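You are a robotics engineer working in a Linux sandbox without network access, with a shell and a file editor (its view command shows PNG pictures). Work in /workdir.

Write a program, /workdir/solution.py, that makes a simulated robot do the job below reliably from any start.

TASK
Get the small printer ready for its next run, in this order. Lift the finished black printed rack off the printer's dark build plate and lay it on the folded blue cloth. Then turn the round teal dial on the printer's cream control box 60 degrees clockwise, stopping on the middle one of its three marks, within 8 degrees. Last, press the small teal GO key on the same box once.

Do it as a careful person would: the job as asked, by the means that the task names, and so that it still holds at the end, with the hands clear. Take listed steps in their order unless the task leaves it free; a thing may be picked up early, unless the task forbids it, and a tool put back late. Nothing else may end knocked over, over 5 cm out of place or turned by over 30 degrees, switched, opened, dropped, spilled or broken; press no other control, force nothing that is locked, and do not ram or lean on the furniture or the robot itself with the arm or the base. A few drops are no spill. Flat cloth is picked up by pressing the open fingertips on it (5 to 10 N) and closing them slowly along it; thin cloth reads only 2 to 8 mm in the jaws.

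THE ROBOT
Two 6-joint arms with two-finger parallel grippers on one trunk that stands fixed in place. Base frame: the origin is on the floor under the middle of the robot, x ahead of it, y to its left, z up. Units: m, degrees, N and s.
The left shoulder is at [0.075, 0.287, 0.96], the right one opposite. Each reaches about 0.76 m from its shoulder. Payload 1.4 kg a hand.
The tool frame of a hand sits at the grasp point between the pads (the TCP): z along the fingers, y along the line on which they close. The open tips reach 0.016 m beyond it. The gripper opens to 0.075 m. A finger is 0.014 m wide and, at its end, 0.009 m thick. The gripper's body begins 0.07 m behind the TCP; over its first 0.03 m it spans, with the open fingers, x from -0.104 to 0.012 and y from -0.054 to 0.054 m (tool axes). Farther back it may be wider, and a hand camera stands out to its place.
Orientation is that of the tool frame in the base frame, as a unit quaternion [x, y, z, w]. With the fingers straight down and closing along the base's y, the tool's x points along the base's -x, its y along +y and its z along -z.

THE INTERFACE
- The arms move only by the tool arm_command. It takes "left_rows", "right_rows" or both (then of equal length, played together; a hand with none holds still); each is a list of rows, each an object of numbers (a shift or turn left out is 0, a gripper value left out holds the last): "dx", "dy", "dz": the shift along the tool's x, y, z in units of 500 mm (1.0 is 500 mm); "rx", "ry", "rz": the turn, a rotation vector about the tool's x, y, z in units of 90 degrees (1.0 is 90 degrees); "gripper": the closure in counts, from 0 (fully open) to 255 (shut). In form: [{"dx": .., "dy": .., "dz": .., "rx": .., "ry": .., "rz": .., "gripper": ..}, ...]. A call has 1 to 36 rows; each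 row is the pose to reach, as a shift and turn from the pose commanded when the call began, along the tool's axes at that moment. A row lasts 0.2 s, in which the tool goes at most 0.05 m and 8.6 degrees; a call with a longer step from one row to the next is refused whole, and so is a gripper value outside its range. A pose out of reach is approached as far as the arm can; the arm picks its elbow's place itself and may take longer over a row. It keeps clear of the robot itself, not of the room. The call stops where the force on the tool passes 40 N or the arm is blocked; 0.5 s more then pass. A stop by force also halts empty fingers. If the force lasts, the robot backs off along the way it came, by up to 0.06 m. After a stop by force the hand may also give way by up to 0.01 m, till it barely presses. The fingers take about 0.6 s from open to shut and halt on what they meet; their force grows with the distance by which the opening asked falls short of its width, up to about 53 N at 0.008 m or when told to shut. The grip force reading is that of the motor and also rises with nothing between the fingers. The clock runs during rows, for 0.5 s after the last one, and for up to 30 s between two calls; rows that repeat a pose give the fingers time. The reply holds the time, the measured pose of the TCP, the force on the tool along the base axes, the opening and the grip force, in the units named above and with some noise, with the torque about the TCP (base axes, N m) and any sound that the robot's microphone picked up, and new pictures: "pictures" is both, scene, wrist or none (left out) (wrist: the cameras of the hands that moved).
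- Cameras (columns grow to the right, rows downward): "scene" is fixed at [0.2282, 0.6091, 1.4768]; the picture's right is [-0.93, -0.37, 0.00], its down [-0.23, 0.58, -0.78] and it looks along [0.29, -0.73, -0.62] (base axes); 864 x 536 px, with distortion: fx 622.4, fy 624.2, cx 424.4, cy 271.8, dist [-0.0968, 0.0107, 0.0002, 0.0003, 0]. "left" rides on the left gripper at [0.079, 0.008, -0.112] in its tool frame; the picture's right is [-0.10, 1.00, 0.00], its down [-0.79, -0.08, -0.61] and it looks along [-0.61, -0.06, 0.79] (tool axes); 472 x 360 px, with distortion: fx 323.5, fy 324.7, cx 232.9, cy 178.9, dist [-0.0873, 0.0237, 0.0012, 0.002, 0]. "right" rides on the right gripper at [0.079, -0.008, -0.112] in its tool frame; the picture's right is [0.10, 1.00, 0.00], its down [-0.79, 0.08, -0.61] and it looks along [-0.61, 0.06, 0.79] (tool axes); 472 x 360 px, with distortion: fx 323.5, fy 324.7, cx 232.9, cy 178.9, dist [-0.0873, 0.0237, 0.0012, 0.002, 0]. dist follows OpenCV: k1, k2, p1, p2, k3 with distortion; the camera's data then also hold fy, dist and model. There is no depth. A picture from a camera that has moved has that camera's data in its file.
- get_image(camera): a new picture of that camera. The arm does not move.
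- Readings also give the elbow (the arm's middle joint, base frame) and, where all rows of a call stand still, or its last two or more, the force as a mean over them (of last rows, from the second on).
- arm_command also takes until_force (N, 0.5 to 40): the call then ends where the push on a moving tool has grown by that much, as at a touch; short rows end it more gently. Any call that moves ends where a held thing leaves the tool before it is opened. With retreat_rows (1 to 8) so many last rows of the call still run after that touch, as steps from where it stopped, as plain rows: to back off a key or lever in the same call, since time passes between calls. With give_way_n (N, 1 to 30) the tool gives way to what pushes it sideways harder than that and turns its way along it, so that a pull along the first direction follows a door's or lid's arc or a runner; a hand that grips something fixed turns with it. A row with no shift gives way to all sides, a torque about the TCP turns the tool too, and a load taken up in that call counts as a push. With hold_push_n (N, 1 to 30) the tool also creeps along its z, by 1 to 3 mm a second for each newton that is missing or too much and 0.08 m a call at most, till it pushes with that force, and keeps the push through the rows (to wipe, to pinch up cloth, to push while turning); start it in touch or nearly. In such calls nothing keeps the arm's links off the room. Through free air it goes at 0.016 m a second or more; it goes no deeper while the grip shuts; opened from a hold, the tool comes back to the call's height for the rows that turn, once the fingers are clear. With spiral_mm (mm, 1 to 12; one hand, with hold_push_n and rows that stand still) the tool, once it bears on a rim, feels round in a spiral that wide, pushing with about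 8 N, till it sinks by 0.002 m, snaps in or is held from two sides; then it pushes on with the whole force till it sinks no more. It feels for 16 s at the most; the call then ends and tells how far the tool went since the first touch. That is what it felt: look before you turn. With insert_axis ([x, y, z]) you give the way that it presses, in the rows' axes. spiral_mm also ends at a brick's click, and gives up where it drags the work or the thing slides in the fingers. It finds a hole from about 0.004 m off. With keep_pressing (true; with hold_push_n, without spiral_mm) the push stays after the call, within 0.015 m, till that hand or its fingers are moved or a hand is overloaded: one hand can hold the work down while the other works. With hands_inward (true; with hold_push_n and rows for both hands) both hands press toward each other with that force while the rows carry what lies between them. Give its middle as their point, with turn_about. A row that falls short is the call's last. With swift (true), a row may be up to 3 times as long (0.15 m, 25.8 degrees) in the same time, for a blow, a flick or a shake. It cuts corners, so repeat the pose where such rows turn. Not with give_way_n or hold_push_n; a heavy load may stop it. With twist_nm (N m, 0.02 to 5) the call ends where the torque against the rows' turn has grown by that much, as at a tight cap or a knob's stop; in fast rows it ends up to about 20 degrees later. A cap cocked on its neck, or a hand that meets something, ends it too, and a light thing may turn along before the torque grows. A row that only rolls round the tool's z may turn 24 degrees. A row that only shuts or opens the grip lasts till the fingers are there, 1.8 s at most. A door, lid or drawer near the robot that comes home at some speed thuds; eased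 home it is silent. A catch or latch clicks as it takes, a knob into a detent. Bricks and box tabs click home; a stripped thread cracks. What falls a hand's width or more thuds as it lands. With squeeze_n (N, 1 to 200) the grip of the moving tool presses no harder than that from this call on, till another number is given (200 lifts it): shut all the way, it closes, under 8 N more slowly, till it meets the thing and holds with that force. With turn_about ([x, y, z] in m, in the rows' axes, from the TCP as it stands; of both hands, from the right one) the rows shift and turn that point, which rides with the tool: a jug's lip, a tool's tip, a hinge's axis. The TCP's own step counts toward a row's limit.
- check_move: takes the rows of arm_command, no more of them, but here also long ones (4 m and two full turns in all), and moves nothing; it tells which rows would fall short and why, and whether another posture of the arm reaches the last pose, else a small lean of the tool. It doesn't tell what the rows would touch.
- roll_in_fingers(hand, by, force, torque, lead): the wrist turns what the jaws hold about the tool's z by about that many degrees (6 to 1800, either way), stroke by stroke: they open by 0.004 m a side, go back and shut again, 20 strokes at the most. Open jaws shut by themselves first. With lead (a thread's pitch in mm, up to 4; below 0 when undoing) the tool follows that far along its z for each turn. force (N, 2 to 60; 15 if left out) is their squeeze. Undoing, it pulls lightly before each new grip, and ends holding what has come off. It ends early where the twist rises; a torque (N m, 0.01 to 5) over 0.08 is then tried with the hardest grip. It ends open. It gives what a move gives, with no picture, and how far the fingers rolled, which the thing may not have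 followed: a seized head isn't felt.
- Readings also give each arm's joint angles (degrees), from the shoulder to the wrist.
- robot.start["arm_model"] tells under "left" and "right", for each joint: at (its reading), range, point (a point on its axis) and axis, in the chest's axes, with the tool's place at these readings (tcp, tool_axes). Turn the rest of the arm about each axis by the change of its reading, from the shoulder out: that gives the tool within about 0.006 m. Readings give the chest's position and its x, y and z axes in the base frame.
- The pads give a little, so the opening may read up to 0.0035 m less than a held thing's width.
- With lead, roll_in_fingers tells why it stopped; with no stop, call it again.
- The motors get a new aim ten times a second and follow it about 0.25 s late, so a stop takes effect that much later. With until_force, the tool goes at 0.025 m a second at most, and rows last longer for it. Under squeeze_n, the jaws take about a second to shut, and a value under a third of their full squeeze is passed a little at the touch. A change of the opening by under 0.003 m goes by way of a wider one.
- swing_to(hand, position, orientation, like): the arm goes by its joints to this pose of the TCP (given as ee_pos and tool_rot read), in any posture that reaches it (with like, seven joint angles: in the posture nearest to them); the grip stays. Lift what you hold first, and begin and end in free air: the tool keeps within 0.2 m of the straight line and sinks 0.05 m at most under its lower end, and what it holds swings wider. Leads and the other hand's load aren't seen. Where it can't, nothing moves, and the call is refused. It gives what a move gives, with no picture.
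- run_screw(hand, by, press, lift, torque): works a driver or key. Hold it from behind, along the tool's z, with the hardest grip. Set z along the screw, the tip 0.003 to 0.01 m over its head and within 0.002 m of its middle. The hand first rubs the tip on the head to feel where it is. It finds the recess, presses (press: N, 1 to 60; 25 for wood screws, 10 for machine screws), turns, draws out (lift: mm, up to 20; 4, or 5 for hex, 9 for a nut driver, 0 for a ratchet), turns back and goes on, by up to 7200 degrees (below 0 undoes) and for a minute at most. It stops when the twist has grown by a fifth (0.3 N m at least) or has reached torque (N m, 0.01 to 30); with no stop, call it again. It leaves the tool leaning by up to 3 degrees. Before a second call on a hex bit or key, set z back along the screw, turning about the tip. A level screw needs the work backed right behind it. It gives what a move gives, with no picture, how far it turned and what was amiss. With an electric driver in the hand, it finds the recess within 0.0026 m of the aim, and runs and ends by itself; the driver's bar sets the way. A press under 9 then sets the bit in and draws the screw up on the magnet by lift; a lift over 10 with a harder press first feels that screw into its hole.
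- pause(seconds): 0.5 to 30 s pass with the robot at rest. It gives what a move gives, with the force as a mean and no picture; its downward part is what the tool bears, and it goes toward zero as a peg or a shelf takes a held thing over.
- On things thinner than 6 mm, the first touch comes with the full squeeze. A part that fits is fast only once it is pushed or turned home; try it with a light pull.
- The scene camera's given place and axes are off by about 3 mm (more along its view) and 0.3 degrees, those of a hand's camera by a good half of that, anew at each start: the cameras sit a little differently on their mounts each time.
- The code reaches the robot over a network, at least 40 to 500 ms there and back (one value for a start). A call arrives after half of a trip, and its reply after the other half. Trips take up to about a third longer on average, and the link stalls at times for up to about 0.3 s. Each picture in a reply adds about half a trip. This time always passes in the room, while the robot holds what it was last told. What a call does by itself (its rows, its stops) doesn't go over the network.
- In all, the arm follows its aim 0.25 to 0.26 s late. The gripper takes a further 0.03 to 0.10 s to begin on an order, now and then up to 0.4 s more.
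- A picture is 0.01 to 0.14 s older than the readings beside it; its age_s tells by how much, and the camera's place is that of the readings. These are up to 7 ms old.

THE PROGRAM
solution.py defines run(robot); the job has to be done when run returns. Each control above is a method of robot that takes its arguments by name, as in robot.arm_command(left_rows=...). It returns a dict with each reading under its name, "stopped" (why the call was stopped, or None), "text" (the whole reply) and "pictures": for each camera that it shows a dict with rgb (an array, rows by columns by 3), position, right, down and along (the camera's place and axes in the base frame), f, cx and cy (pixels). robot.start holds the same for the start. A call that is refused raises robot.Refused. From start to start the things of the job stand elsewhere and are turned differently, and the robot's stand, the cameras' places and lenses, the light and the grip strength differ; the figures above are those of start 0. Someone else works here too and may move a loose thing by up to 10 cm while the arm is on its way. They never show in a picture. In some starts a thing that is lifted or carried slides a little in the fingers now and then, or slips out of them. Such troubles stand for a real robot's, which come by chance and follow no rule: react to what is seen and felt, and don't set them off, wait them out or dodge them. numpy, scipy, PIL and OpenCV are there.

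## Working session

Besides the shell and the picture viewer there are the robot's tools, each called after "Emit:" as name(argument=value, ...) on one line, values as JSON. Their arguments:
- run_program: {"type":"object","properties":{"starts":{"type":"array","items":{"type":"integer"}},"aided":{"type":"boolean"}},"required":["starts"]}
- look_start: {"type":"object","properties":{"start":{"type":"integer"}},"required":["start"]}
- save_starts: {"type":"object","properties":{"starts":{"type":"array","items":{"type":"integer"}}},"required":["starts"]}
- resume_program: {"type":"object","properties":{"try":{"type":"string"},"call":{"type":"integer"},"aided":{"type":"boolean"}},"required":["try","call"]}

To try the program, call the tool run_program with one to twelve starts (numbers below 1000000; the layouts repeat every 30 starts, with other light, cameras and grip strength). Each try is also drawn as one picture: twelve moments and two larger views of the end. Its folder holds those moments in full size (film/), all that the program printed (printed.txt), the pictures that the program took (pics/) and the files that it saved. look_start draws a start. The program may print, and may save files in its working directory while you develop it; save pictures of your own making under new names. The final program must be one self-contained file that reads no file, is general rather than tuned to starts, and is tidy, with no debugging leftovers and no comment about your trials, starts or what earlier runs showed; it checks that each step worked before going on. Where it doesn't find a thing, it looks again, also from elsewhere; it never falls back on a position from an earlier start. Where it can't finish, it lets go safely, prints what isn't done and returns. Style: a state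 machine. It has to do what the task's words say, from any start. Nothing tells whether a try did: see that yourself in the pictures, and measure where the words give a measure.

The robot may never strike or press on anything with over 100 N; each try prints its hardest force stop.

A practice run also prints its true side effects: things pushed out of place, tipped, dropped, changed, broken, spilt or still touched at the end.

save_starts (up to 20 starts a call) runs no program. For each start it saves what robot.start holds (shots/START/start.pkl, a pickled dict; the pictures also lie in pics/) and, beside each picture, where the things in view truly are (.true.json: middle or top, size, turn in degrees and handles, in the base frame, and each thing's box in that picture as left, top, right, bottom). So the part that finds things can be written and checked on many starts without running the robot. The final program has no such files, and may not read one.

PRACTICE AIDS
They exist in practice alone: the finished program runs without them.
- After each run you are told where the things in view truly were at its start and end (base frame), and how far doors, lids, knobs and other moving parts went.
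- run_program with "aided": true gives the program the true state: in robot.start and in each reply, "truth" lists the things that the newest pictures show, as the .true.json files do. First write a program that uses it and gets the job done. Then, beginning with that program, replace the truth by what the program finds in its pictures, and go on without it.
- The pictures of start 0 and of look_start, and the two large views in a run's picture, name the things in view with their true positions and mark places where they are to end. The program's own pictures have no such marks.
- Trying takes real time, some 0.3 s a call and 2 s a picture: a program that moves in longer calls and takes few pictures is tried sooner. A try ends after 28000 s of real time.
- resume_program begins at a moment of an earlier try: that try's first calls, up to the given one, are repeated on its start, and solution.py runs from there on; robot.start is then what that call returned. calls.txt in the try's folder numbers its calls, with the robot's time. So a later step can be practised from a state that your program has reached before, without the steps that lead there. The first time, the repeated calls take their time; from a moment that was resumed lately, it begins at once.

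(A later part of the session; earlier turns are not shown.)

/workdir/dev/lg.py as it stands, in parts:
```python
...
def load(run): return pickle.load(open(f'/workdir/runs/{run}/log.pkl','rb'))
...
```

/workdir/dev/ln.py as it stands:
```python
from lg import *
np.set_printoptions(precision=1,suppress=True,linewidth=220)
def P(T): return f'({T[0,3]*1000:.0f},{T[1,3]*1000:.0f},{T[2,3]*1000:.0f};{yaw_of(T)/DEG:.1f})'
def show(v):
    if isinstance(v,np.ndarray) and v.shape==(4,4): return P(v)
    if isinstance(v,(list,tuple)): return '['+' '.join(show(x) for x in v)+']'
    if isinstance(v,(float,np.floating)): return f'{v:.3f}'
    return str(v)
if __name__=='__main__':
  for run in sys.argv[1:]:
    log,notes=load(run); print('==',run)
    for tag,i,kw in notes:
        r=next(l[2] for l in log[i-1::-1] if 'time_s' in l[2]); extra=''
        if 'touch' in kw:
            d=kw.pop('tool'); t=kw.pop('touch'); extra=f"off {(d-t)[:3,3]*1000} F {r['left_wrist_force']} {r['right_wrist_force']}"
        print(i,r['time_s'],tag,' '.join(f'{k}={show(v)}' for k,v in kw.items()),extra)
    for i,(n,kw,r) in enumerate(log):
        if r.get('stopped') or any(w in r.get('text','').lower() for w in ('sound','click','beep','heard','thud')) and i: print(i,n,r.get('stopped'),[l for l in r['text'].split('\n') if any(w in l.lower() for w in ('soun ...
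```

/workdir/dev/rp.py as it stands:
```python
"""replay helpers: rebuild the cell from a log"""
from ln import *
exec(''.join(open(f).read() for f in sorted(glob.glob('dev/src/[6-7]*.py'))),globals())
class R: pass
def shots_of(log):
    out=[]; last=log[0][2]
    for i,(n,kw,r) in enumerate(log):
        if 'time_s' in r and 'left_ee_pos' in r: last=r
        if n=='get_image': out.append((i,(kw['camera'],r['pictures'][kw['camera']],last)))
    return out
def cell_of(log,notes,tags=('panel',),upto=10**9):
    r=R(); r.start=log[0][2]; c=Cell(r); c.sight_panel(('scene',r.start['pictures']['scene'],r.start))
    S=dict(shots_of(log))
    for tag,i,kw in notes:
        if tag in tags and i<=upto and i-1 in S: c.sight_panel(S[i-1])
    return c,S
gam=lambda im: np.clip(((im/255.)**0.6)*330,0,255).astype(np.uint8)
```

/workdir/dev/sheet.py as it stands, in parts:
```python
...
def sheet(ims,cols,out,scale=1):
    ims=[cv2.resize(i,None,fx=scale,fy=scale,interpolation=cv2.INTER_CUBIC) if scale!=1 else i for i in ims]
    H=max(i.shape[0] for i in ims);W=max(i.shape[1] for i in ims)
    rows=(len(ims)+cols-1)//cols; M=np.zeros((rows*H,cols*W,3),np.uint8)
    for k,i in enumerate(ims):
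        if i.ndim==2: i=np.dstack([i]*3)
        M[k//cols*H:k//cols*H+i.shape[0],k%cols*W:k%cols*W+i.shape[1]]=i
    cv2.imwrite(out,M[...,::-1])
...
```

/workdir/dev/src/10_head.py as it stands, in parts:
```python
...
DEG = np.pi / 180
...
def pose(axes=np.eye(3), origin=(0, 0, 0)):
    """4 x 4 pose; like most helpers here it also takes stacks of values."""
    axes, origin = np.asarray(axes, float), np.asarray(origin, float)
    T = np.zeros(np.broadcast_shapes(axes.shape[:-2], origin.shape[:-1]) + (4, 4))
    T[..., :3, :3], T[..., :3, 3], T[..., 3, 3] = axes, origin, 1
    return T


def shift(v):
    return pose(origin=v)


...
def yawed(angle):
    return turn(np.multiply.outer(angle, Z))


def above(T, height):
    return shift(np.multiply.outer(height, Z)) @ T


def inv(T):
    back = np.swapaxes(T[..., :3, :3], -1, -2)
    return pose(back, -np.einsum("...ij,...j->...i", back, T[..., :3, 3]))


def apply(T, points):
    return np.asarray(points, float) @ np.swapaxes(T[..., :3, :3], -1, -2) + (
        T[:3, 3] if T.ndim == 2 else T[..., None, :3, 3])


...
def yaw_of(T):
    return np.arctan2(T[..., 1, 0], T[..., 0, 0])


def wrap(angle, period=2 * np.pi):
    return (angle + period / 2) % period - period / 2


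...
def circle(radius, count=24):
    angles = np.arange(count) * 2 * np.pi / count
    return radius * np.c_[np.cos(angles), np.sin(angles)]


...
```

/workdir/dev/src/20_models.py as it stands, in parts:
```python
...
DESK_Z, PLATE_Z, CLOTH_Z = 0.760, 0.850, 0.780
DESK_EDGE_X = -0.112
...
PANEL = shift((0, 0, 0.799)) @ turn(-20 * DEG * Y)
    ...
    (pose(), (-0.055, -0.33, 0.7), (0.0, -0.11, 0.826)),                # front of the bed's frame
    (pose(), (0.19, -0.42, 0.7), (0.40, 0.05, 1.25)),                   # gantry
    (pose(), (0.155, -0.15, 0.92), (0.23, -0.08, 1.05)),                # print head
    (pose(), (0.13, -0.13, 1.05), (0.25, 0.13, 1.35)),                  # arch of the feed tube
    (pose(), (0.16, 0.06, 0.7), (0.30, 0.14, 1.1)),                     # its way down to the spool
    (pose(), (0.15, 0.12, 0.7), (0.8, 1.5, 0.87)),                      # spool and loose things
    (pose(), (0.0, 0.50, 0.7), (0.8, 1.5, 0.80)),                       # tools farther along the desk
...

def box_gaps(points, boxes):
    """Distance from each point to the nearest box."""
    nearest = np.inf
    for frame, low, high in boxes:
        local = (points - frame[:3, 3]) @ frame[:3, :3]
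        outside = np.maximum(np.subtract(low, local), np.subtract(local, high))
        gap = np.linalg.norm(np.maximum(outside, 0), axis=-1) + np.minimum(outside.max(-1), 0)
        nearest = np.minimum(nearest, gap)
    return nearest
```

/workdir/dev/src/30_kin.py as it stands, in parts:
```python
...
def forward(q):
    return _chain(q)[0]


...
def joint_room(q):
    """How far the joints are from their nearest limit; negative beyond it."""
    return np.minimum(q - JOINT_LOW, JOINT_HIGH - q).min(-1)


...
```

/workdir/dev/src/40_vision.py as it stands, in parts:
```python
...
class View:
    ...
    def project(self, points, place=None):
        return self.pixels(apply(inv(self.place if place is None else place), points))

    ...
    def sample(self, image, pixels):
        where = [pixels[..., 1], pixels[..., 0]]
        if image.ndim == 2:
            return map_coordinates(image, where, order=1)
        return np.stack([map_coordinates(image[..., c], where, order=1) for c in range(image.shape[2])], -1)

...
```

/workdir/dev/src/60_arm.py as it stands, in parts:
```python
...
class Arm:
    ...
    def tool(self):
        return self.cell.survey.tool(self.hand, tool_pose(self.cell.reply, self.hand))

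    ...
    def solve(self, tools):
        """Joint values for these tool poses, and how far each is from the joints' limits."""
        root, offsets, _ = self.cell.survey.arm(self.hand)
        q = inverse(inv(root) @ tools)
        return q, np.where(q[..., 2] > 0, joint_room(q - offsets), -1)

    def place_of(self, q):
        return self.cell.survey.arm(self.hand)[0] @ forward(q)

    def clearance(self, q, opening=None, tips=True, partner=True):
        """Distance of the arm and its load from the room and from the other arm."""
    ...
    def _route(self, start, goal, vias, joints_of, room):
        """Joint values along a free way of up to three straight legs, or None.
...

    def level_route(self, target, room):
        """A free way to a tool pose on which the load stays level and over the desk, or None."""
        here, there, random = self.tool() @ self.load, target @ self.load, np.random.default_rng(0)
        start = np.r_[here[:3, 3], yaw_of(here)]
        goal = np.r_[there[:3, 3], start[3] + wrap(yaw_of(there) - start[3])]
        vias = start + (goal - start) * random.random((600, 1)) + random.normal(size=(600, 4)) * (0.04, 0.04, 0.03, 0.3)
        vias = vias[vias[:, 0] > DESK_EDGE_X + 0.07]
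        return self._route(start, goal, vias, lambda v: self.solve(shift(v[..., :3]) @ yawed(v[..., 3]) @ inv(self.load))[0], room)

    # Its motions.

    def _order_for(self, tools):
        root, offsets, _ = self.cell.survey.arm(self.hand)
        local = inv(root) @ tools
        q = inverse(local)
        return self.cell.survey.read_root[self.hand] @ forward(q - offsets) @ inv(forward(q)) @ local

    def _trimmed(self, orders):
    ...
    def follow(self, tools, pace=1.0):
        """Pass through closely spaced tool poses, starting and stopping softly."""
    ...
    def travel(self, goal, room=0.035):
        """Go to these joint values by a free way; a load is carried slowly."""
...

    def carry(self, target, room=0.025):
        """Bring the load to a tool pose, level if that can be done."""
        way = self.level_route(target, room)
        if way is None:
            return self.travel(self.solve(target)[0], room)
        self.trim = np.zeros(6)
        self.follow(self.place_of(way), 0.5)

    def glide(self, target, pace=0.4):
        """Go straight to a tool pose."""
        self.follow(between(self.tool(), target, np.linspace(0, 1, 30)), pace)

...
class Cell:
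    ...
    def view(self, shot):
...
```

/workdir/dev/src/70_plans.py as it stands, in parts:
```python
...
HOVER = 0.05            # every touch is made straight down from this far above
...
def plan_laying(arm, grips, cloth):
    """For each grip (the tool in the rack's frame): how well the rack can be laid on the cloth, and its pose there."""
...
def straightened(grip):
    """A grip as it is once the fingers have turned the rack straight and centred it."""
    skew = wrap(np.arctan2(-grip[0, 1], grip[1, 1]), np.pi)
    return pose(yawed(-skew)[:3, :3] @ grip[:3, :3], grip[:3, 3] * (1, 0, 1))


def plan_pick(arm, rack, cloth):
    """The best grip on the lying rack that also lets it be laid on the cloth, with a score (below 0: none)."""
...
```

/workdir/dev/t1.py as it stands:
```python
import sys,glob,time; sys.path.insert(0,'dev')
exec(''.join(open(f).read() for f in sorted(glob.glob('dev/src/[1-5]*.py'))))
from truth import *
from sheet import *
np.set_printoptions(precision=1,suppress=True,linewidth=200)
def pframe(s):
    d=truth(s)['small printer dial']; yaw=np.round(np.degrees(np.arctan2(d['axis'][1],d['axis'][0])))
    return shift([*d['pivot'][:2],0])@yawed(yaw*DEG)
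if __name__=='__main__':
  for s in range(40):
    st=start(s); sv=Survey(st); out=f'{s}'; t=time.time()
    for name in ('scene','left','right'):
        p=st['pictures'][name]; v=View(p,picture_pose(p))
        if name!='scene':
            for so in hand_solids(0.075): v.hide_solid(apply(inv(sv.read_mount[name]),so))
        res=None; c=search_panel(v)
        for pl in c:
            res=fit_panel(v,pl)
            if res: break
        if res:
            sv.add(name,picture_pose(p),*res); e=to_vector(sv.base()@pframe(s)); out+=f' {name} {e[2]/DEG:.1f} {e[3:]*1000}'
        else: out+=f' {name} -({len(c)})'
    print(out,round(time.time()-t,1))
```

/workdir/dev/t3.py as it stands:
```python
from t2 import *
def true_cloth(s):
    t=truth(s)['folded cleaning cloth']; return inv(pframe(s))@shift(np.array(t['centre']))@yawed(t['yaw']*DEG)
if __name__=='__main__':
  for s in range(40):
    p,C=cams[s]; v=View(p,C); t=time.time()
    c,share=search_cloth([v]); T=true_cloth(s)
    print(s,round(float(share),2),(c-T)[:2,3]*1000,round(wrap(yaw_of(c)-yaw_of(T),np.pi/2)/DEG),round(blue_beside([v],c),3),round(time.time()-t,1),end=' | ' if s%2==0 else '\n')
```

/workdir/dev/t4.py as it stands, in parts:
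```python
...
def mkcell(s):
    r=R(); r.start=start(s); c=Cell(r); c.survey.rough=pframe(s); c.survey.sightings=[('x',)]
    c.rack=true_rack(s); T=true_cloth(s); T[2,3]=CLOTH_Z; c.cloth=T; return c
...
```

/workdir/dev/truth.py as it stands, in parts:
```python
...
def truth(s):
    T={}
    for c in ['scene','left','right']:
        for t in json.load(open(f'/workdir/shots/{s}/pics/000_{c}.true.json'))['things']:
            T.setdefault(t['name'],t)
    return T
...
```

Emit:
resume_program(try="021_start44", call=45)

```text
start 44: the program ran to its end; ended at 94 s after 14 calls; force stops 0; side effects: tool rack on the floor; picture: runs/023_start44/film.png
truly, at the start (base frame, m): printed tool rack middle [0.755, -0.063, 0.86], turned 45.0 degrees; folded cleaning cloth middle [0.393, 0.194, 0.77], turned 10.0 degrees; small printer dial middle [0.57, 0.017, 0.803], turned to 0.0 degrees (shut 0.0, open 120.0); go key middle [0.597, -0.023, 0.794], slid to -0.0 (shut 0.0, open 0.002); small printer type key middle [0.62, -0.003, 0.805], slid to -0.0 (shut 0.0, open 0.002); usb stick middle [0.403, 0.424, 0.764], turned -25.0 degrees
truly, at the end (base frame, m): printed tool rack middle [-0.43, -0.48, 0.009], turned 145.0 degrees; folded cleaning cloth middle [0.393, 0.194, 0.77], turned 10.0 degrees; small printer dial middle [0.57, 0.017, 0.803], turned to 0.4 degrees (shut 0.0, open 120.0); go key middle [0.597, -0.023, 0.794], slid to -0.0 (shut 0.0, open 0.002); small printer type key middle [0.62, -0.003, 0.805], slid to -0.0 (shut 0.0, open 0.002); small printer bed middle [0.787, -0.07, 0.837], slid to 0.0 (shut 0.0, open 0.17); slate build plate middle [0.791, -0.072, 0.849], turned -45.0 degrees; small printer power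 switch middle [0.735, 0.187, 0.85], turned to 12.0 degrees (shut -12.0, open 12.0); small printer head middle [0.788, 0.073, 0.984], slid to 0.0 (shut -0.015, open 0.21); art brush middle [0.246, 0.571, 0.765], turned -43.0 degrees; small printer beam middle [0.832, 0.057, 0.986], slid to 0.0 (shut -0.08, open 0.08); marker pen middle [0.251, 0.605, 0.769], turned -48.0 degrees; small printer feed tube middle [0.691, 0.158, 1.117]; printed enclosure middle [0.385, 0.555, 0.771], turned -45.0 degrees; usb stick middle [0.403, 0.424, 0.764], turned -25.0 degrees; printed plaque middle [0.302, 0.634, 0.767], turned -45.0 degrees
truly, parts that move: small printer dial turns from 0 (shut) to 120 (open) degrees: 0 at the start, 0 to 0.4 on the way, 0.4 at the end; go key slides from 0 (shut) to 2 (open) mm: -0 at the start, -0 to -0 on the way, -0 at the end; small printer type key slides from 0 (shut) to 2 (open) mm: -0 at the start, -0 to -0 on the way, -0 at the end; small printer bed slides from 0 (shut) to 170 (open) mm: 0 at the start, 0 to 0 on the way, 0 at the end; small printer head slides from -15 (shut) to 210 (open) mm: 0 at the start, 0 to 0 on the way, 0 at the end; small printer beam slides from -80 (shut) to 80 (open) mm: 0 at the start, 0 to 0 on the way, 0 at the end; small printer power switch turns from -12 (shut) to 12 (open) degrees: 12 at the start, 12 to 12 on the way, 12 at the end
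81.5 [  15.  -166.   872.4] 0.0622 53.5 None
82.8 [  14.8 -145.7  871.8] 0.0622 54.1 None
83.9 [  14.2 -126.4  874.5] 0.0622 54.0 None
85.1 [  14.1 -105.9  873.8] 0.0622 54.2 None
86.3 [ 12.8 -86.5 875. ] 0.0622 53.9 None
87.4 [ 12.3 -66.8 875.6] 0.0622 53.8 None
88.5 [ 11.7 -48.1 875.6] 0.0622 53.5 None
89.6 [  9.  -28.6 873.5] 0.0626 53.6 None
90.7 [  6.2 -10.9 872.5] 0.0639 0.0 None
the right arm was stopped: stopped in row 1 (right hand): the held thing left the tool; the commanded pose is now the measured one 91.9 None [  6.3  -8.4 877.7]
None 0.0
```

```bash
cd /workdir; cat dev/sheet.py; python - <<'E'
import sys; sys.path.insert(0,'dev')
from rp import *
log,notes=load('023_start44')
ims=[];ims2=[]
for i,(n,kw,r) in enumerate(log):
    p=r.get('pictures') or {}
    if 'scene' in p and i>0:
        ims.append((i,p['scene']['rgb'],p.get('right',{}).get('rgb')))
print([i for i,_,_ in ims], ims[0][1].shape)
sel=ims[-6:]
rows=[]
for i,s,w in sel:
    a=cv2.resize(gam(s),(576,357)); b=cv2.resize(gam(w),(468,357)) if w is not None else np.zeros((357,468,3),np.uint8)
    rows.append(np.hstack([a,b]))
im=np.hstack([np.vstack(rows[:3]),np.vstack(rows[3:])])
cv2.imwrite('dev/z.png',cv2.resize(im,None,fx=0.8,fy=0.8)[...,::-1])
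for n,kw,r in log[-6:]: print(n,r.get('time_s'),r.get('right_opening'),r.get('right_grasp_force'),r.get('right_wrist_force'),r.get('heard'))
E
```

```text
import sys,pickle,numpy as np,cv2
def sheet(ims,cols,out,scale=1):
    ims=[cv2.resize(i,None,fx=scale,fy=scale,interpolation=cv2.INTER_CUBIC) if scale!=1 else i for i in ims]
    H=max(i.shape[0] for i in ims);W=max(i.shape[1] for i in ims)
    rows=(len(ims)+cols-1)//cols; M=np.zeros((rows*H,cols*W,3),np.uint8)
    for k,i in enumerate(ims):
        if i.ndim==2: i=np.dstack([i]*3)
        M[k//cols*H:k//cols*H+i.shape[0],k%cols*W:k%cols*W+i.shape[1]]=i
    cv2.imwrite(out,M[...,::-1])
def pics(run,cams=('left','right')):
    log=pickle.load(open(f'/workdir/runs/{run}/log.pkl','rb'))
    return [(e[0],c,p,e[1]) for e in log for c,p in (e[1].get('pictures') or {}).items() if c in cams]
if __name__=='__main__':
    P=pics(sys.argv[1],sys.argv[2].split(','))
    sheet([p[2]['rgb'] for p in P],int(sys.argv[3]),'/workdir/dev/z.png',float(sys.argv[4]) if len(sys.argv)>4 else 1)
    print([p[0] for p in P])
[3, 4, 5, 6, 7, 8, 9, 10, 11, 12, 13] (536, 864, 3)
arm_command 88.5 0.0622 53.5 [6.5, 2.7, -1.9] None
arm_command 89.6 0.0626 53.6 [8.1, 3.6, -2.9] None
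arm_command 90.7 0.0639 0.0 [4.5, 2.5, -2.2] None
arm_command 91.9 0.0 40.7 [-2.9, -0.8, 0.7] None
get_image None None None None None
pause 93.6 0.0 40.9 [-2.7, -1.8, 0.0] None
```

View /workdir/dev/z.png

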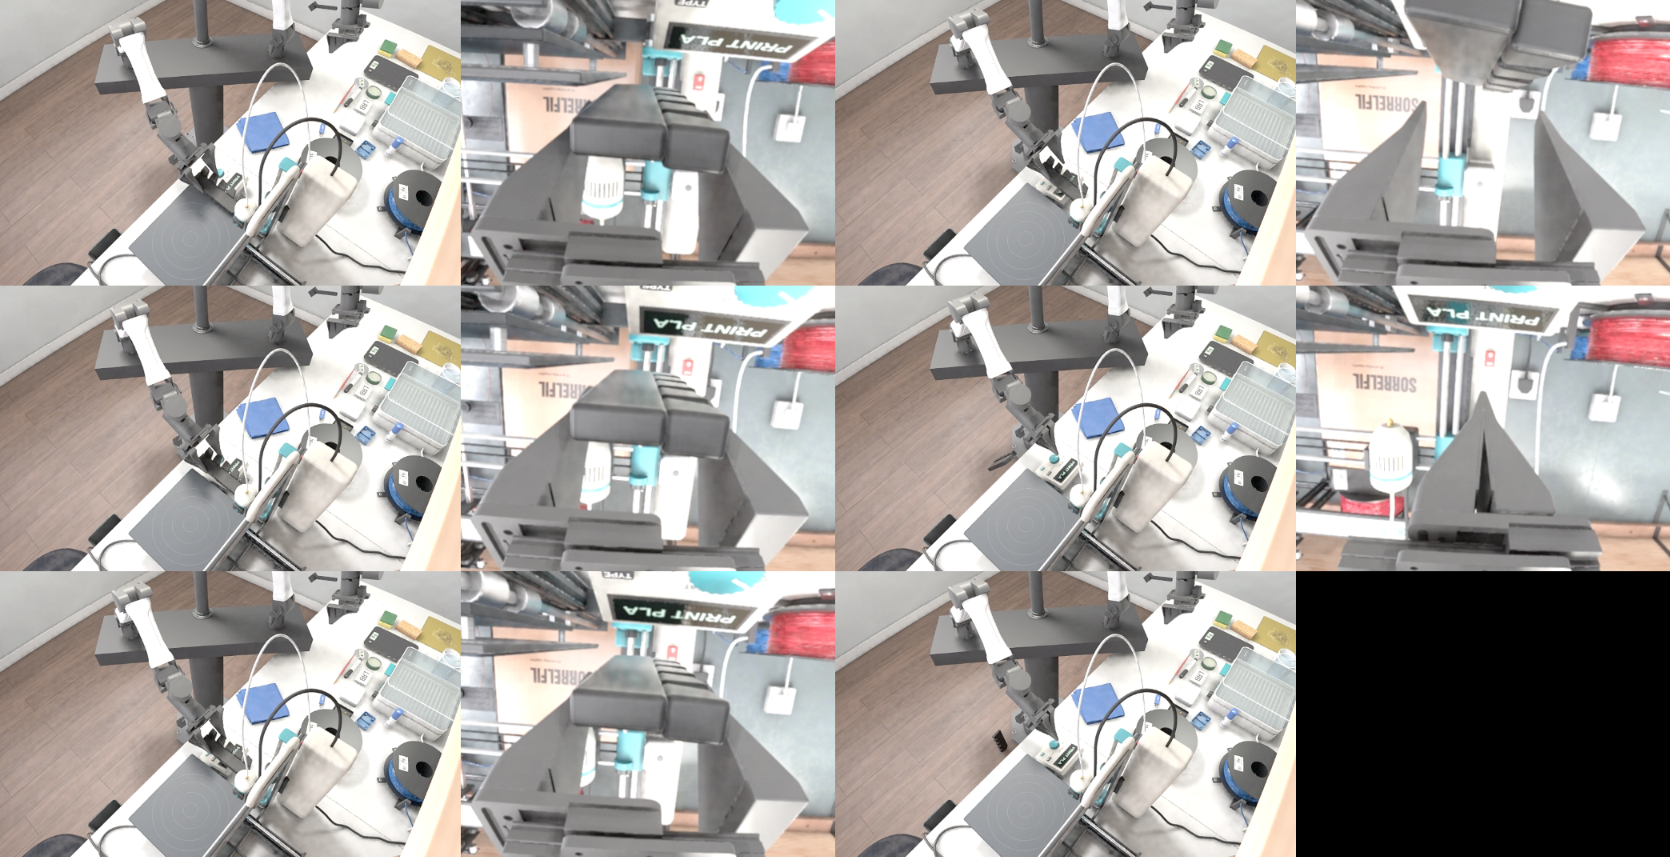

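```bash
cd /workdir; python - <<'E'
import sys; sys.path.insert(0,'dev')
from rp import *
ims=[]
for run in ('021_start44','021_start42','021_start48'):
    log,notes=load(run); c,S=cell_of(log,notes)
    n=0
    for i,s in sorted(S.items()):
        if s[0]=='scene': continue
        v=c.view(s); pts=np.array([[0.10,-0.05,0.76],[0.2,0.05,0.76],[0.15,0,0.76]])
        px=v.project(pts)
        sc=v.sample(v.free,px).sum()
        if sc>=2.5: ims.append((v.place[2,3]+v.place[0,3],run,i,v))
ims.sort(key=lambda t:-t[0]); out=[]; seen=[]
for sc,run,i,v in ims:
    if any(np.linalg.norm(v.place[:3,3]-p)<0.08 for p in seen): continue
    seen.append(v.place[:3,3]); im=gam(v.rgb).copy() if False else v.rgb.astype(np.uint8).copy()
    for x in np.arange(0.05,0.26,0.05):
        for y in np.arange(-0.1,0.11,0.05):
            p=v.project(np.array([[x,y,0.76]]))[0]; cv2.circle(im,tuple(np.int32(p)),2,(255,0,255) if abs(y)>1e-6 else (0,255,0),-1)
    out.append(im); print(run,i,v.place[:3,3]*1000)
    if len(out)==6: break
sheet(out,3,'dev/z.png',1.2)
E
```

```text
021_start48 12 [  13.4   60.  1031.5]
021_start44 272 [ -37.5  235.9 1036.3]
021_start44 83 [ -90.    82.9 1065. ]
021_start48 102 [ -49.8  -88.2 1014.4]
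021_start44 23 [-122.4 -206.9 1077.7]
021_start48 82 [-133.5  -11.7 1018.6]
```

View /workdir/dev/z.png

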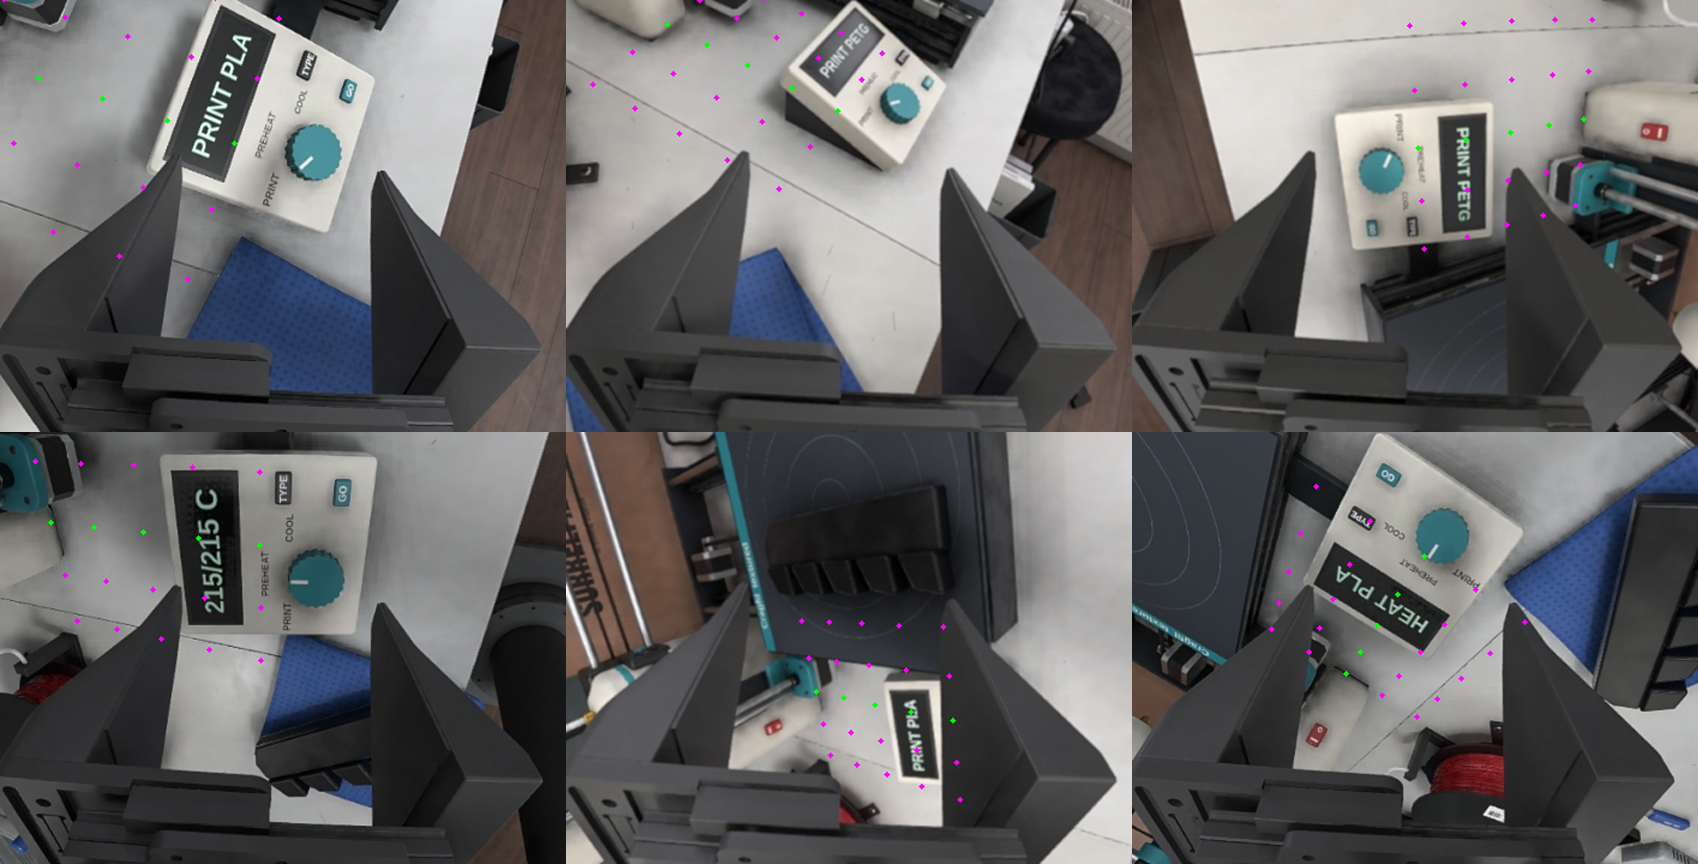

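```bash
cd /workdir; cat dev/truth.py; python - <<'E'
import sys; sys.path.insert(0,'dev')
from t1 import *
seen={}
for s in range(40):
    t=truth(s); P=inv(pframe(s))
    for k,v in t.items():
        if k not in seen and any(w in k for w in ('printer','plate','spool','usb','rack','cloth')):
            seen[k]=1; print(k,{a:(np.round(apply(P,b)*1000) if a in('middle','pivot','top') and np.size(b)==3 else b) for a,b in v.items() if a not in('box','name')})
E
cat dev/t4.py | head -30
```

```text
import json,pickle,numpy as np
def truth(s):
    T={}
    for c in ['scene','left','right']:
        for t in json.load(open(f'/workdir/shots/{s}/pics/000_{c}.true.json'))['things']:
            T.setdefault(t['name'],t)
    return T
def start(s): return pickle.load(open(f'/workdir/shots/{s}/start.pkl','rb'))
printed tool rack {'centre': [0.755, -0.063, 0.86], 'size': [0.168, 0.063, 0.02], 'yaw': 45.0, 'tilt': 0, 'foot_top_z': [0.85, 0.87]}
folded cleaning cloth {'centre': [0.454, 0.126, 0.77], 'size': [0.161, 0.168, 0.02], 'yaw': -104.0, 'tilt': 0, 'foot_top_z': [0.759, 0.781]}
small printer dial {'centre': [0.57, 0.017, 0.803], 'handles': [[0.57, 0.017, 0.806]], 'moves': 'turns', 'axis': [0.24, 0.24, -0.94], 'pivot': array([  0.,   0., 799.]), 'now': 0.0, 'shut_open': [0.0, 120.0]}
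small printer type key {'centre': [0.62, -0.003, 0.805], 'handles': [[0.62, -0.004, 0.807]], 'moves': 'slides', 'axis': [0.24, 0.24, -0.94], 'now': -0.0, 'shut_open': [0.0, 0.002]}
small printer feed tube {'centre': [0.691, 0.158, 1.117], 'corners': [[0.677, 0.292, 0.818], [0.624, 0.2, 1.176], [0.733, 0.055, 1.272], [0.776, 0.058, 1.103]], 'top_z': 1.315}
usb stick {'centre': [0.368, 0.389, 0.764], 'size': [0.058, 0.018, 0.009], 'yaw': -25.0, 'tilt': 0, 'foot_top_z': [0.76, 0.769]}
crimson pla spool {'centre': [0.555, 0.343, 0.81], 'size': [0.2, 0.2, 0.062], 'yaw': -25.0, 'tilt': 0, 'foot_top_z': [0.779, 0.841]}
small printer head cable {'centre': [0.697, 0.137, 1.186], 'corners': [[0.7, 0.226, 1.147], [0.69, 0.216, 1.219], [0.701, 0.08, 1.208], [0.715, 0.089, 1.044]], 'top_z': 1.286}
small printer head {'centre': [0.717, 0.073, 0.984], 'handles': [[0.704, 0.06, 0.96]], 'moves': 'slides', 'axis': [0.71, -0.71, 0.0], 'now': 0.0, 'shut_open': [-0.015, 0.21]}
small printer spool turntable {'centre': [0.59, 0.308, 0.778], 'moves': 'turns', 'axis': [0.0, 0.0, 1.0], 'pivot': array([268., 241., 775.]), 'now': -0.0, 'shut_open': [0.0, 360.0]}
large printer cord {'centre': [0.59, -0.389, 0.717], 'corners': [[0.969, -0.354, 0.763], [0.98, -0.315, 0.763], [0.329, -0.427, 0.51], [0.315, -0.64, 0.506]], 'top_z': 0.791}
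small printer power switch {'centre': [0.629, 0.152, 0.85], 'handles': [[0.627, 0.15, 0.851]], 'moves': 'turns', 'axis': [-0.71, 0.71, 0.0], 'pivot': array([237.,   4., 850.]), 'now': 12.0, 'shut_open': [-12.0, 12.0]}
small printer bed {'centre': [0.752, -0.035, 0.837], 'handles': [[0.672, -0.121, 0.846]], 'moves': 'slides', 'axis': [0.71, 0.71, 0.0], 'now': 0.0, 'shut_open': [0.0, 0.17]}
slate build plate {'centre': [0.756, -0.037, 0.849], 'size': [0.254, 0.24, 0.001], 'yaw': -45.0, 'tilt': 0, 'foot_top_z': [0.848, 0.85]}
large printer type key {'centre': [0.703, -0.556, 0.813], 'handles': [[0.702, -0.556, 0.814]], 'moves': 'slides', 'axis': [0.46, 0.0, -0.89], 'now': -0.0, 'shut_open': [0.0, 0.002]}
large printer power switch {'centre': [0.75, -0.523, 0.801], 'handles': [[0.749, -0.52, 0.801]], 'moves': 'turns', 'axis': [0.0, 0.0, -1.0], 'pivot': array([ 183., -634.,  801.]), 'now': -12.0, 'shut_open': [-12.0, 12.0]}
import sys,glob; sys.path.insert(0,'dev')
from t3 import *
exec(''.join(open(f).read() for f in sorted(glob.glob('dev/src/[6-7]*.py'))),globals())
class R: pass
def mkcell(s):
    r=R(); r.start=start(s); c=Cell(r); c.survey.rough=pframe(s); c.survey.sightings=[('x',)]
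    c.rack=true_rack(s); T=true_cloth(s); T[2,3]=CLOTH_Z; c.cloth=T; return c
if __name__=='__main__':
  for s in range(30):
    c=mkcell(s); out=f'{s:2d}'; t=time.time()
    for h in HANDS:
        a=c.arms[h]; sc,g=plan_pick(a,c.rack,c.cloth); out+=f' | {h[0]} {sc:5.2f}'
        if sc>0:
            l,rk=plan_laying(a,g[None],c.cloth); q0=a.solve(above(c.rack@g))[0]; q1=a.solve(above(rk[0]@g))[0]
            way=a.place_of(np.linspace(q0,q1,20))@inv(g)
            out+=f' p{np.degrees(np.arcsin(-g[2,2])):3.0f} x{g[0,3]*1000:4.0f} bend{a.solve(c.rack@g)[0][2]/DEG:3.0f} lay{l[0]:5.2f} yaw{yaw_of(rk[0])/DEG:5.0f} tilt{np.degrees(np.arccos(way[:,2,2].min())):3.0f}'
        else: out+=' '*43
        sd,g=plan_dial(a,-60*DEG); sk,k=plan_key(a)
        pit=lambda g: np.degrees(np.arccos(np.clip((inv(PANEL)@g)[2,2]*-1,-1,1)))
        out+=f' d{sd:5.2f}/{pit(g):2.0f} k{sk:5.2f}/{pit(k):2.0f}'
    print(out,round(time.time()-t,1))
```

```bash
cd /workdir; cat > dev/o2.py <<'E'
from rp import *
def wire(im,v,box,col,k):
    fr,lo,hi=box; c=np.array([[ (lo,hi)[(i>>a)&1][a] for a in range(3)] for i in range(8)],float)
    for i in range(8):
        for a in range(3):
            j=i|(1<<a)
            if j!=i:
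                P=apply(fr,np.linspace(c[i],c[j],20)); ok=apply(inv(v.place),P)[:,2]>0.03
                px=v.project(P)[ok]*k
                if len(px)>1: cv2.polylines(im,[np.int32(px*16)],False,col,1,cv2.LINE_AA,4)
B=[(pose(),(0.172,-0.138,0.945),(0.215,-0.09,1.03)),(pose(),(0.205,-0.075,0.76),(0.25,-0.025,0.84)),(pose(),(0.215,-0.07,0.84),(0.235,-0.03,1.2)),(pose(),(0.235,-0.025,0.76),(0.33,0.035,0.88)),(PANEL,(-0.034,-0.068,-0.02),(0.089,0.044,0.0))]
if __name__=='__main__':
    cand=[]
    for run in ('021_start44','021_start42','021_start48','021_start40','021_start41'):
        log,notes=load(run); c,S=cell_of(log,notes)
        for i,s in sorted(S.items()):
            if s[0]=='scene': continue
            v=c.view(s); pts=np.array([[0.21,-0.05,0.84],[0.22,-0.05,0.9],[0.19,-0.114,0.94],[0.2,-0.05,0.78]])
            ok=v.sample(v.free,v.project(pts))
            if ok.sum()>=3.5: cand.append((np.linalg.norm(v.place[:3,3]-pts[0]),run,i,v))
    cand.sort(key=lambda t:t[0]); out=[]; seen=[]
    for d,run,i,v in cand:
        if any(np.linalg.norm(v.place[:3,3]-p)<0.13 for p in seen): continue
        seen.append(v.place[:3,3]); k=1.8; im=cv2.resize(v.rgb.astype(np.uint8),None,fx=k,fy=k,interpolation=cv2.INTER_CUBIC)
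        for b,col in zip(B,[(255,0,255),(0,255,0),(255,255,0),(255,128,0),(0,128,255)]): wire(im,v,b,col,k)
        out.append(im); print(run,i,v.place[:3,3]*1000)
        if len(out)==4: break
    sheet(out,2,'dev/z.png')
E
python dev/o2.py
```

```text
021_start48 37 [ -86.4 -197.8  872.5]
021_start44 148 [ -66.3  198.4 1033.6]
021_start42 42 [-205.8  209.3  811.5]
```

View /workdir/dev/z.png

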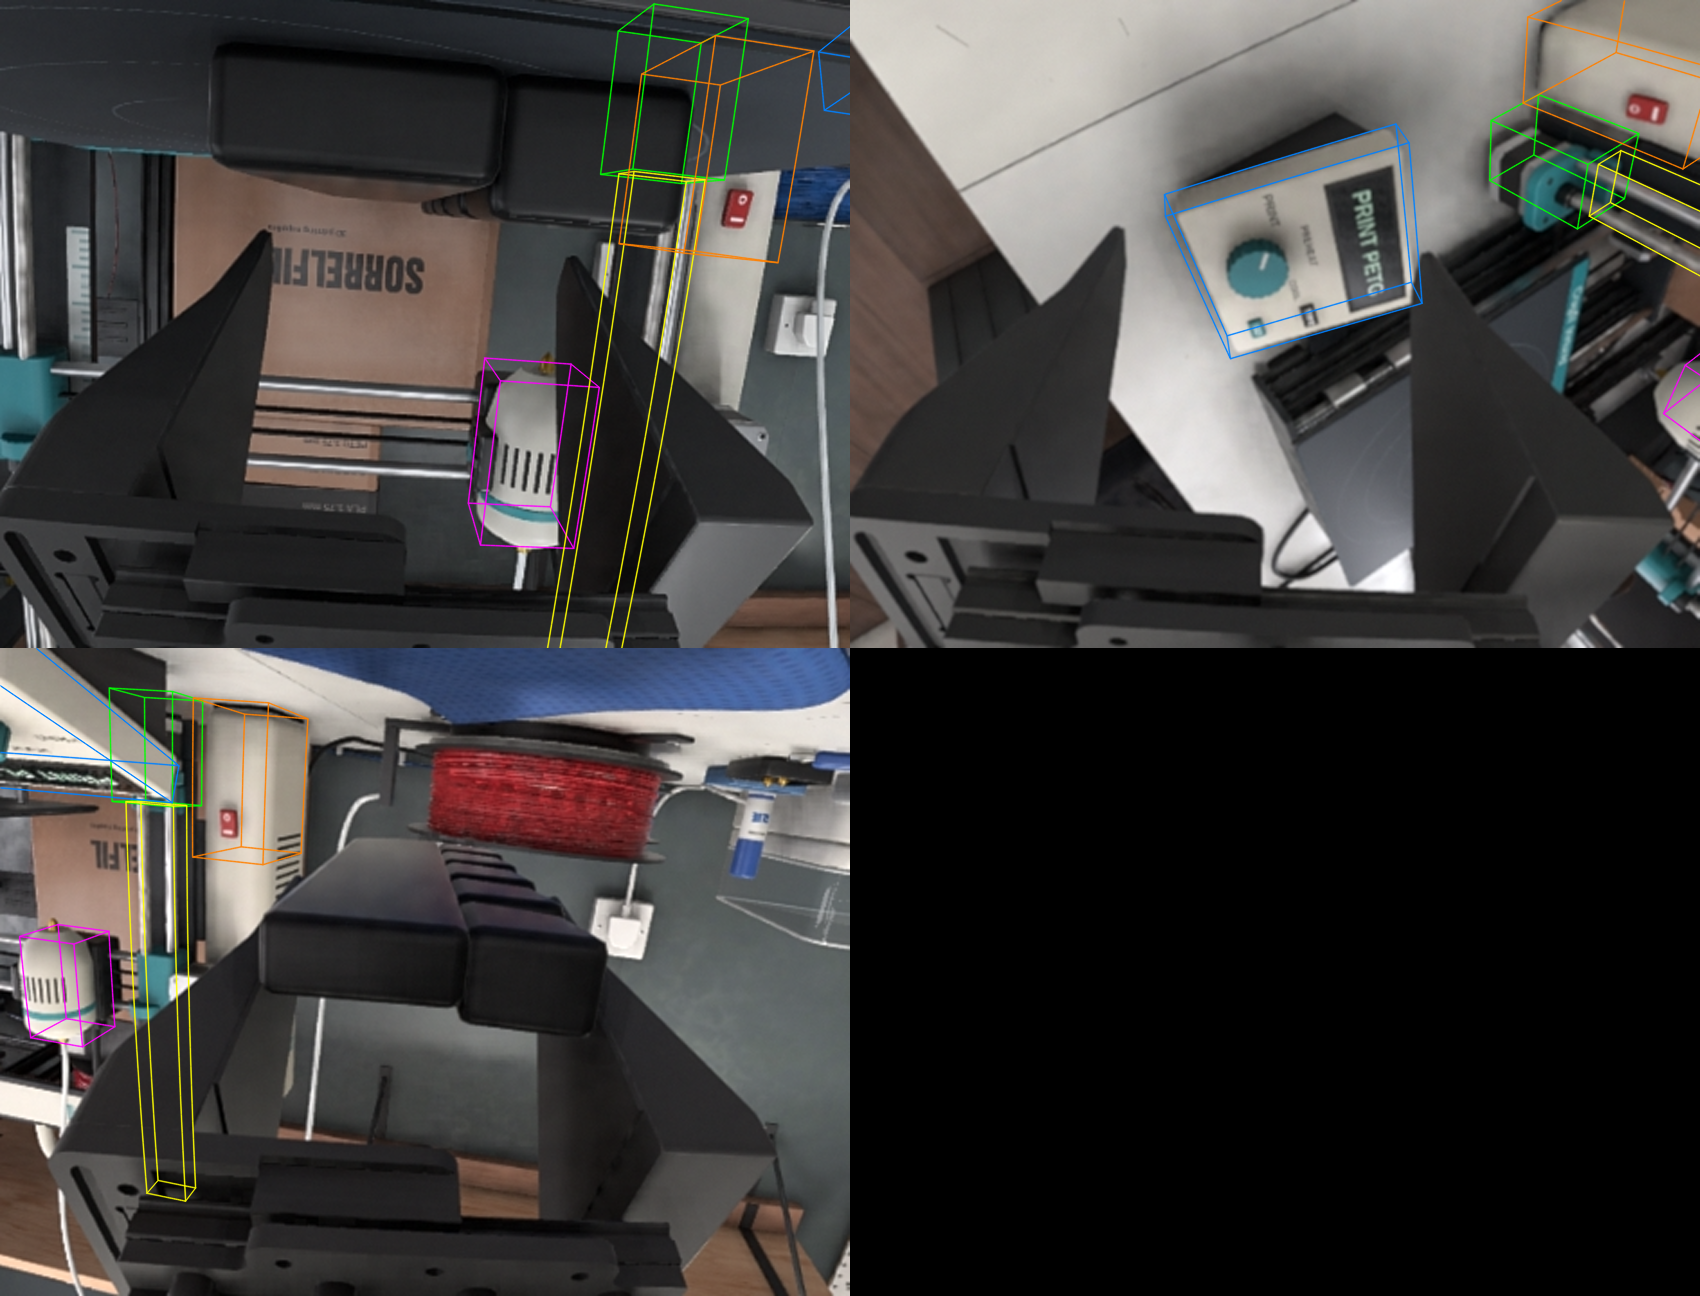

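```bash
cd /workdir; cp -r dev/src dev/src_v1; python - <<'E'
import re
p='dev/src/20_models.py'; s=open(p).read()
s=s.replace('''    (pose(), (0.19, -0.42, 0.7), (0.40, 0.05, 1.25)),                   # gantry
    (pose(), (0.155, -0.15, 0.92), (0.23, -0.08, 1.05)),                # print head
''','''    (pose(), (0.212, -0.42, 0.7), (0.40, 0.14, 1.25)),                  # gantry
    (pose(), (0.165, -0.142, 0.933), (0.23, -0.086, 1.05)),             # print head
''').replace('''    (pose(), (0.16, 0.06, 0.7), (0.30, 0.14, 1.1)),                     # its way down to the spool
''','''    (pose(), (0.16, 0.06, 0.95), (0.30, 0.14, 1.1)),                    # its way down to the spool
''')
s=s.replace('''def box_gaps(points, boxes):''','''# What falls on the sloping control box hits its keys and slides off the desk, so the rack is
# carried past behind it: its middle keeps out of this area (x up to, y from, y to).
OVER_BOX = (0.108, -0.115, 0.065)


def box_gaps(points, boxes):''')
open(p,'w').write(s)
p='dev/src/60_arm.py'; s=open(p).read()
a=s.index('    def level_route('); b=s.index('    # Its motions.')
s=s[:a]+'''    def level_route(self, target, room, behind_box):
        """A free way to a tool pose on which the load stays level and over the desk, or None."""
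        here, there, random = self.tool() @ self.load, target @ self.load, np.random.default_rng(0)
        start = np.r_[here[:3, 3], yaw_of(here)]
        goal = np.r_[there[:3, 3], start[3] + wrap(yaw_of(there) - start[3])]
        vias = start + (goal - start) * random.random((300, 1)) + random.normal(size=(300, 4)) * (0.04, 0.04, 0.03, 0.3)
        if behind_box:
            vias[:, :3] = np.repeat([(OVER_BOX[0] + 0.002, y, PLATE_Z + 0.04) for y in OVER_BOX[1:]], 150, 0)

        def joints_of(v):
            q = self.solve(shift(v[..., :3]) @ yawed(v[..., 3]) @ inv(self.load))[0]
            barred = behind_box & (v[..., 0] < OVER_BOX[0]) & (v[..., 1] > OVER_BOX[1]) & (v[..., 1] < OVER_BOX[2])
            return np.where(barred[..., None], np.nan, q)

        return self._route(start, goal, vias[vias[:, 0] > DESK_EDGE_X + 0.07], joints_of, room)

'''+s[b:]
a=s.index('    def carry('); b=s.index('    def glide(')
s=s[:a]+'''    def carry(self, target):
        """Bring the load to a tool pose: level and behind the control box, as far as that can be done."""
        for room, behind_box in ((0.014, True), (0.025, False)):
            way = self.level_route(target, room, behind_box)
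            if way is not None:
                self.trim = np.zeros(6)
                return self.follow(self.place_of(way), 0.5)
        self.travel(self.solve(target)[0], 0.025)

'''+s[b:]
open(p,'w').write(s)
E
cat > dev/t7.py <<'E'
from t4 import *
import warnings
def place(c,a,q,opening):
    r=dict(c.reply); T=c.survey.read_root[a.hand]@forward(q)
    r[a.hand+'_ee_pos']=T[:3,3]; r[a.hand+'_tool_rot']=Rotation.from_matrix(T[:3,:3]).as_quat(); r[a.hand+'_opening']=opening; c.reply=r
if __name__=='__main__':
  for s in range(30):
    c=mkcell(s); t=time.time()
    place(c,c.arms['left'],np.array([45,-15,95,70,0,0])*DEG,0.075); place(c,c.arms['right'],np.array([-45,-15,95,70,0,0])*DEG,0.075)
    a=c.arms['right']; sc,g=plan_pick(a,c.rack,c.cloth)
    if sc<0: print(s,'none'); continue
    g2=straightened(g); l,rk=plan_laying(a,g2[None],c.cloth); r0=c.rack
    place(c,a,a.solve(above(c.rack@g,0.03))[0],0.062); a.load=inv(g2); c.rack=None
    t=time.time(); w=a.level_route(above(rk[0]@g2,HOVER),0.014,True)
    out=f'{s:2d} sc{sc:.2f} rack({r0[0,3]*1000:.0f},{r0[1,3]*1000:.0f},{yaw_of(r0)/DEG:.0f}) p{np.degrees(np.arcsin(-g[2,2])):3.0f} x{g[0,3]*1000:4.0f} lay({rk[0][0,3]*1000:.0f},{rk[0][1,3]*1000:.0f},{yaw_of(rk[0])/DEG:.0f})'
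    if w is None: out+=' NO WAY'
    else:
        R_=a.place_of(w)@a.load; out+=' '+' '.join(f'({R_[k,0,3]*1000:.0f},{R_[k,1,3]*1000:.0f},{yaw_of(R_[k])/DEG:.0f})' for k in range(60,len(w),60))+f' room {joint_room(w).min()/DEG:.0f} gap {a.clearance(w).min()*1000:.0f}'
    print(out,round(time.time()-t,1))
E
python dev/t7.py
```

```text
 0 sc2.20 rack(72,-188,-0) p 21 x -40 lay(-7,158,-14) NO WAY 2.3
 1 sc2.29 rack(71,-187,-0) p 30 x -24 lay(16,292,16) NO WAY 1.1
 2 sc2.25 rack(72,-188,-0) p 21 x -32 lay(17,281,16) NO WAY 1.2
 3 sc2.32 rack(72,-187,-0) p 36 x -16 lay(20,280,21) NO WAY 1.2
 4 sc2.29 rack(72,-188,-0) p 21 x -24 lay(-13,223,34) NO WAY 0.7
 5 sc1.32 rack(14,-182,-83) p 27 x -79 lay(-14,229,2) NO WAY 1.5
 6 sc1.59 rack(9,-173,87) p 27 x  72 lay(-27,198,-144) NO WAY 1.4
 7 sc2.20 rack(72,-188,-0) p 21 x -40 lay(-35,147,-48) (110,-115,-3) (110,65,-6) room 19 gap 14 1.7
 8 sc2.21 rack(23,-192,94) p 33 x  40 lay(-10,190,166) (110,-115,122) (110,65,134) room 17 gap 14 2.0
 9 sc2.30 rack(72,-187,-0) p 30 x -24 lay(-1,271,1) NO WAY 1.2
10 sc2.36 rack(71,-187,-0) p 36 x   0 lay(4,185,-10) NO WAY 1.0
11 sc2.26 rack(71,-187,-0) p 27 x -24 lay(17,219,-6) NO WAY 1.2
12 sc2.29 rack(72,-188,-0) p 21 x -24 lay(-25,197,-8) NO WAY 0.9
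13 sc2.34 rack(16,-204,-88) p 30 x  -8 lay(-21,185,26) NO WAY 1.0
14 sc2.20 rack(73,-187,-0) p 21 x -40 lay(-1,250,10) NO WAY 1.0
15 sc1.99 rack(72,-187,-0) p 18 x -64 lay(-30,291,43) NO WAY 0.8
16 sc1.57 rack(9,-196,96) p 24 x  72 lay(-9,286,-172) NO WAY 1.3
17 sc1.89 rack(8,-258,87) p 30 x  56 lay(-30,162,-160) (110,-115,138) (110,65,136) room 21 gap 14 1.6
18 sc2.30 rack(72,-187,-0) p 30 x -24 lay(-35,156,35) NO WAY 1.1
19 sc2.26 rack(56,-312,174) p 21 x  16 lay(-24,229,-145) NO WAY 0.7
20 sc2.30 rack(71,-187,-0) p 27 x -24 lay(-11,173,-35) NO WAY 2.1
21 sc2.30 rack(72,-187,-0) p 33 x -24 lay(21,153,13) NO WAY 1.0
22 sc2.30 rack(72,-187,-0) p 30 x -24 lay(-10,144,24) NO WAY 1.0
23 sc2.37 rack(72,-188,-0) p 42 x   0 lay(-10,288,72) NO WAY 0.5
24 sc2.30 rack(71,-187,-0) p 27 x -24 lay(3,322,19) NO WAY 0.8
25 sc2.18 rack(6,-238,-81) p 27 x -40 lay(-2,165,3) (110,-115,-48) (110,65,-57) room 11 gap 14 1.6
26 sc2.36 rack(2,-176,97) p 39 x   8 lay(11,214,-153) NO WAY 0.3
27 sc2.26 rack(72,-188,-0) p 21 x -24 lay(12,315,11) NO WAY 0.6
28 sc2.08 rack(108,-305,4) p 27 x -56 lay(-15,175,40) NO WAY 0.6
29 sc2.35 rack(72,-187,-0) p 33 x  -8 lay(-6,225,-8) NO WAY 1.3
```

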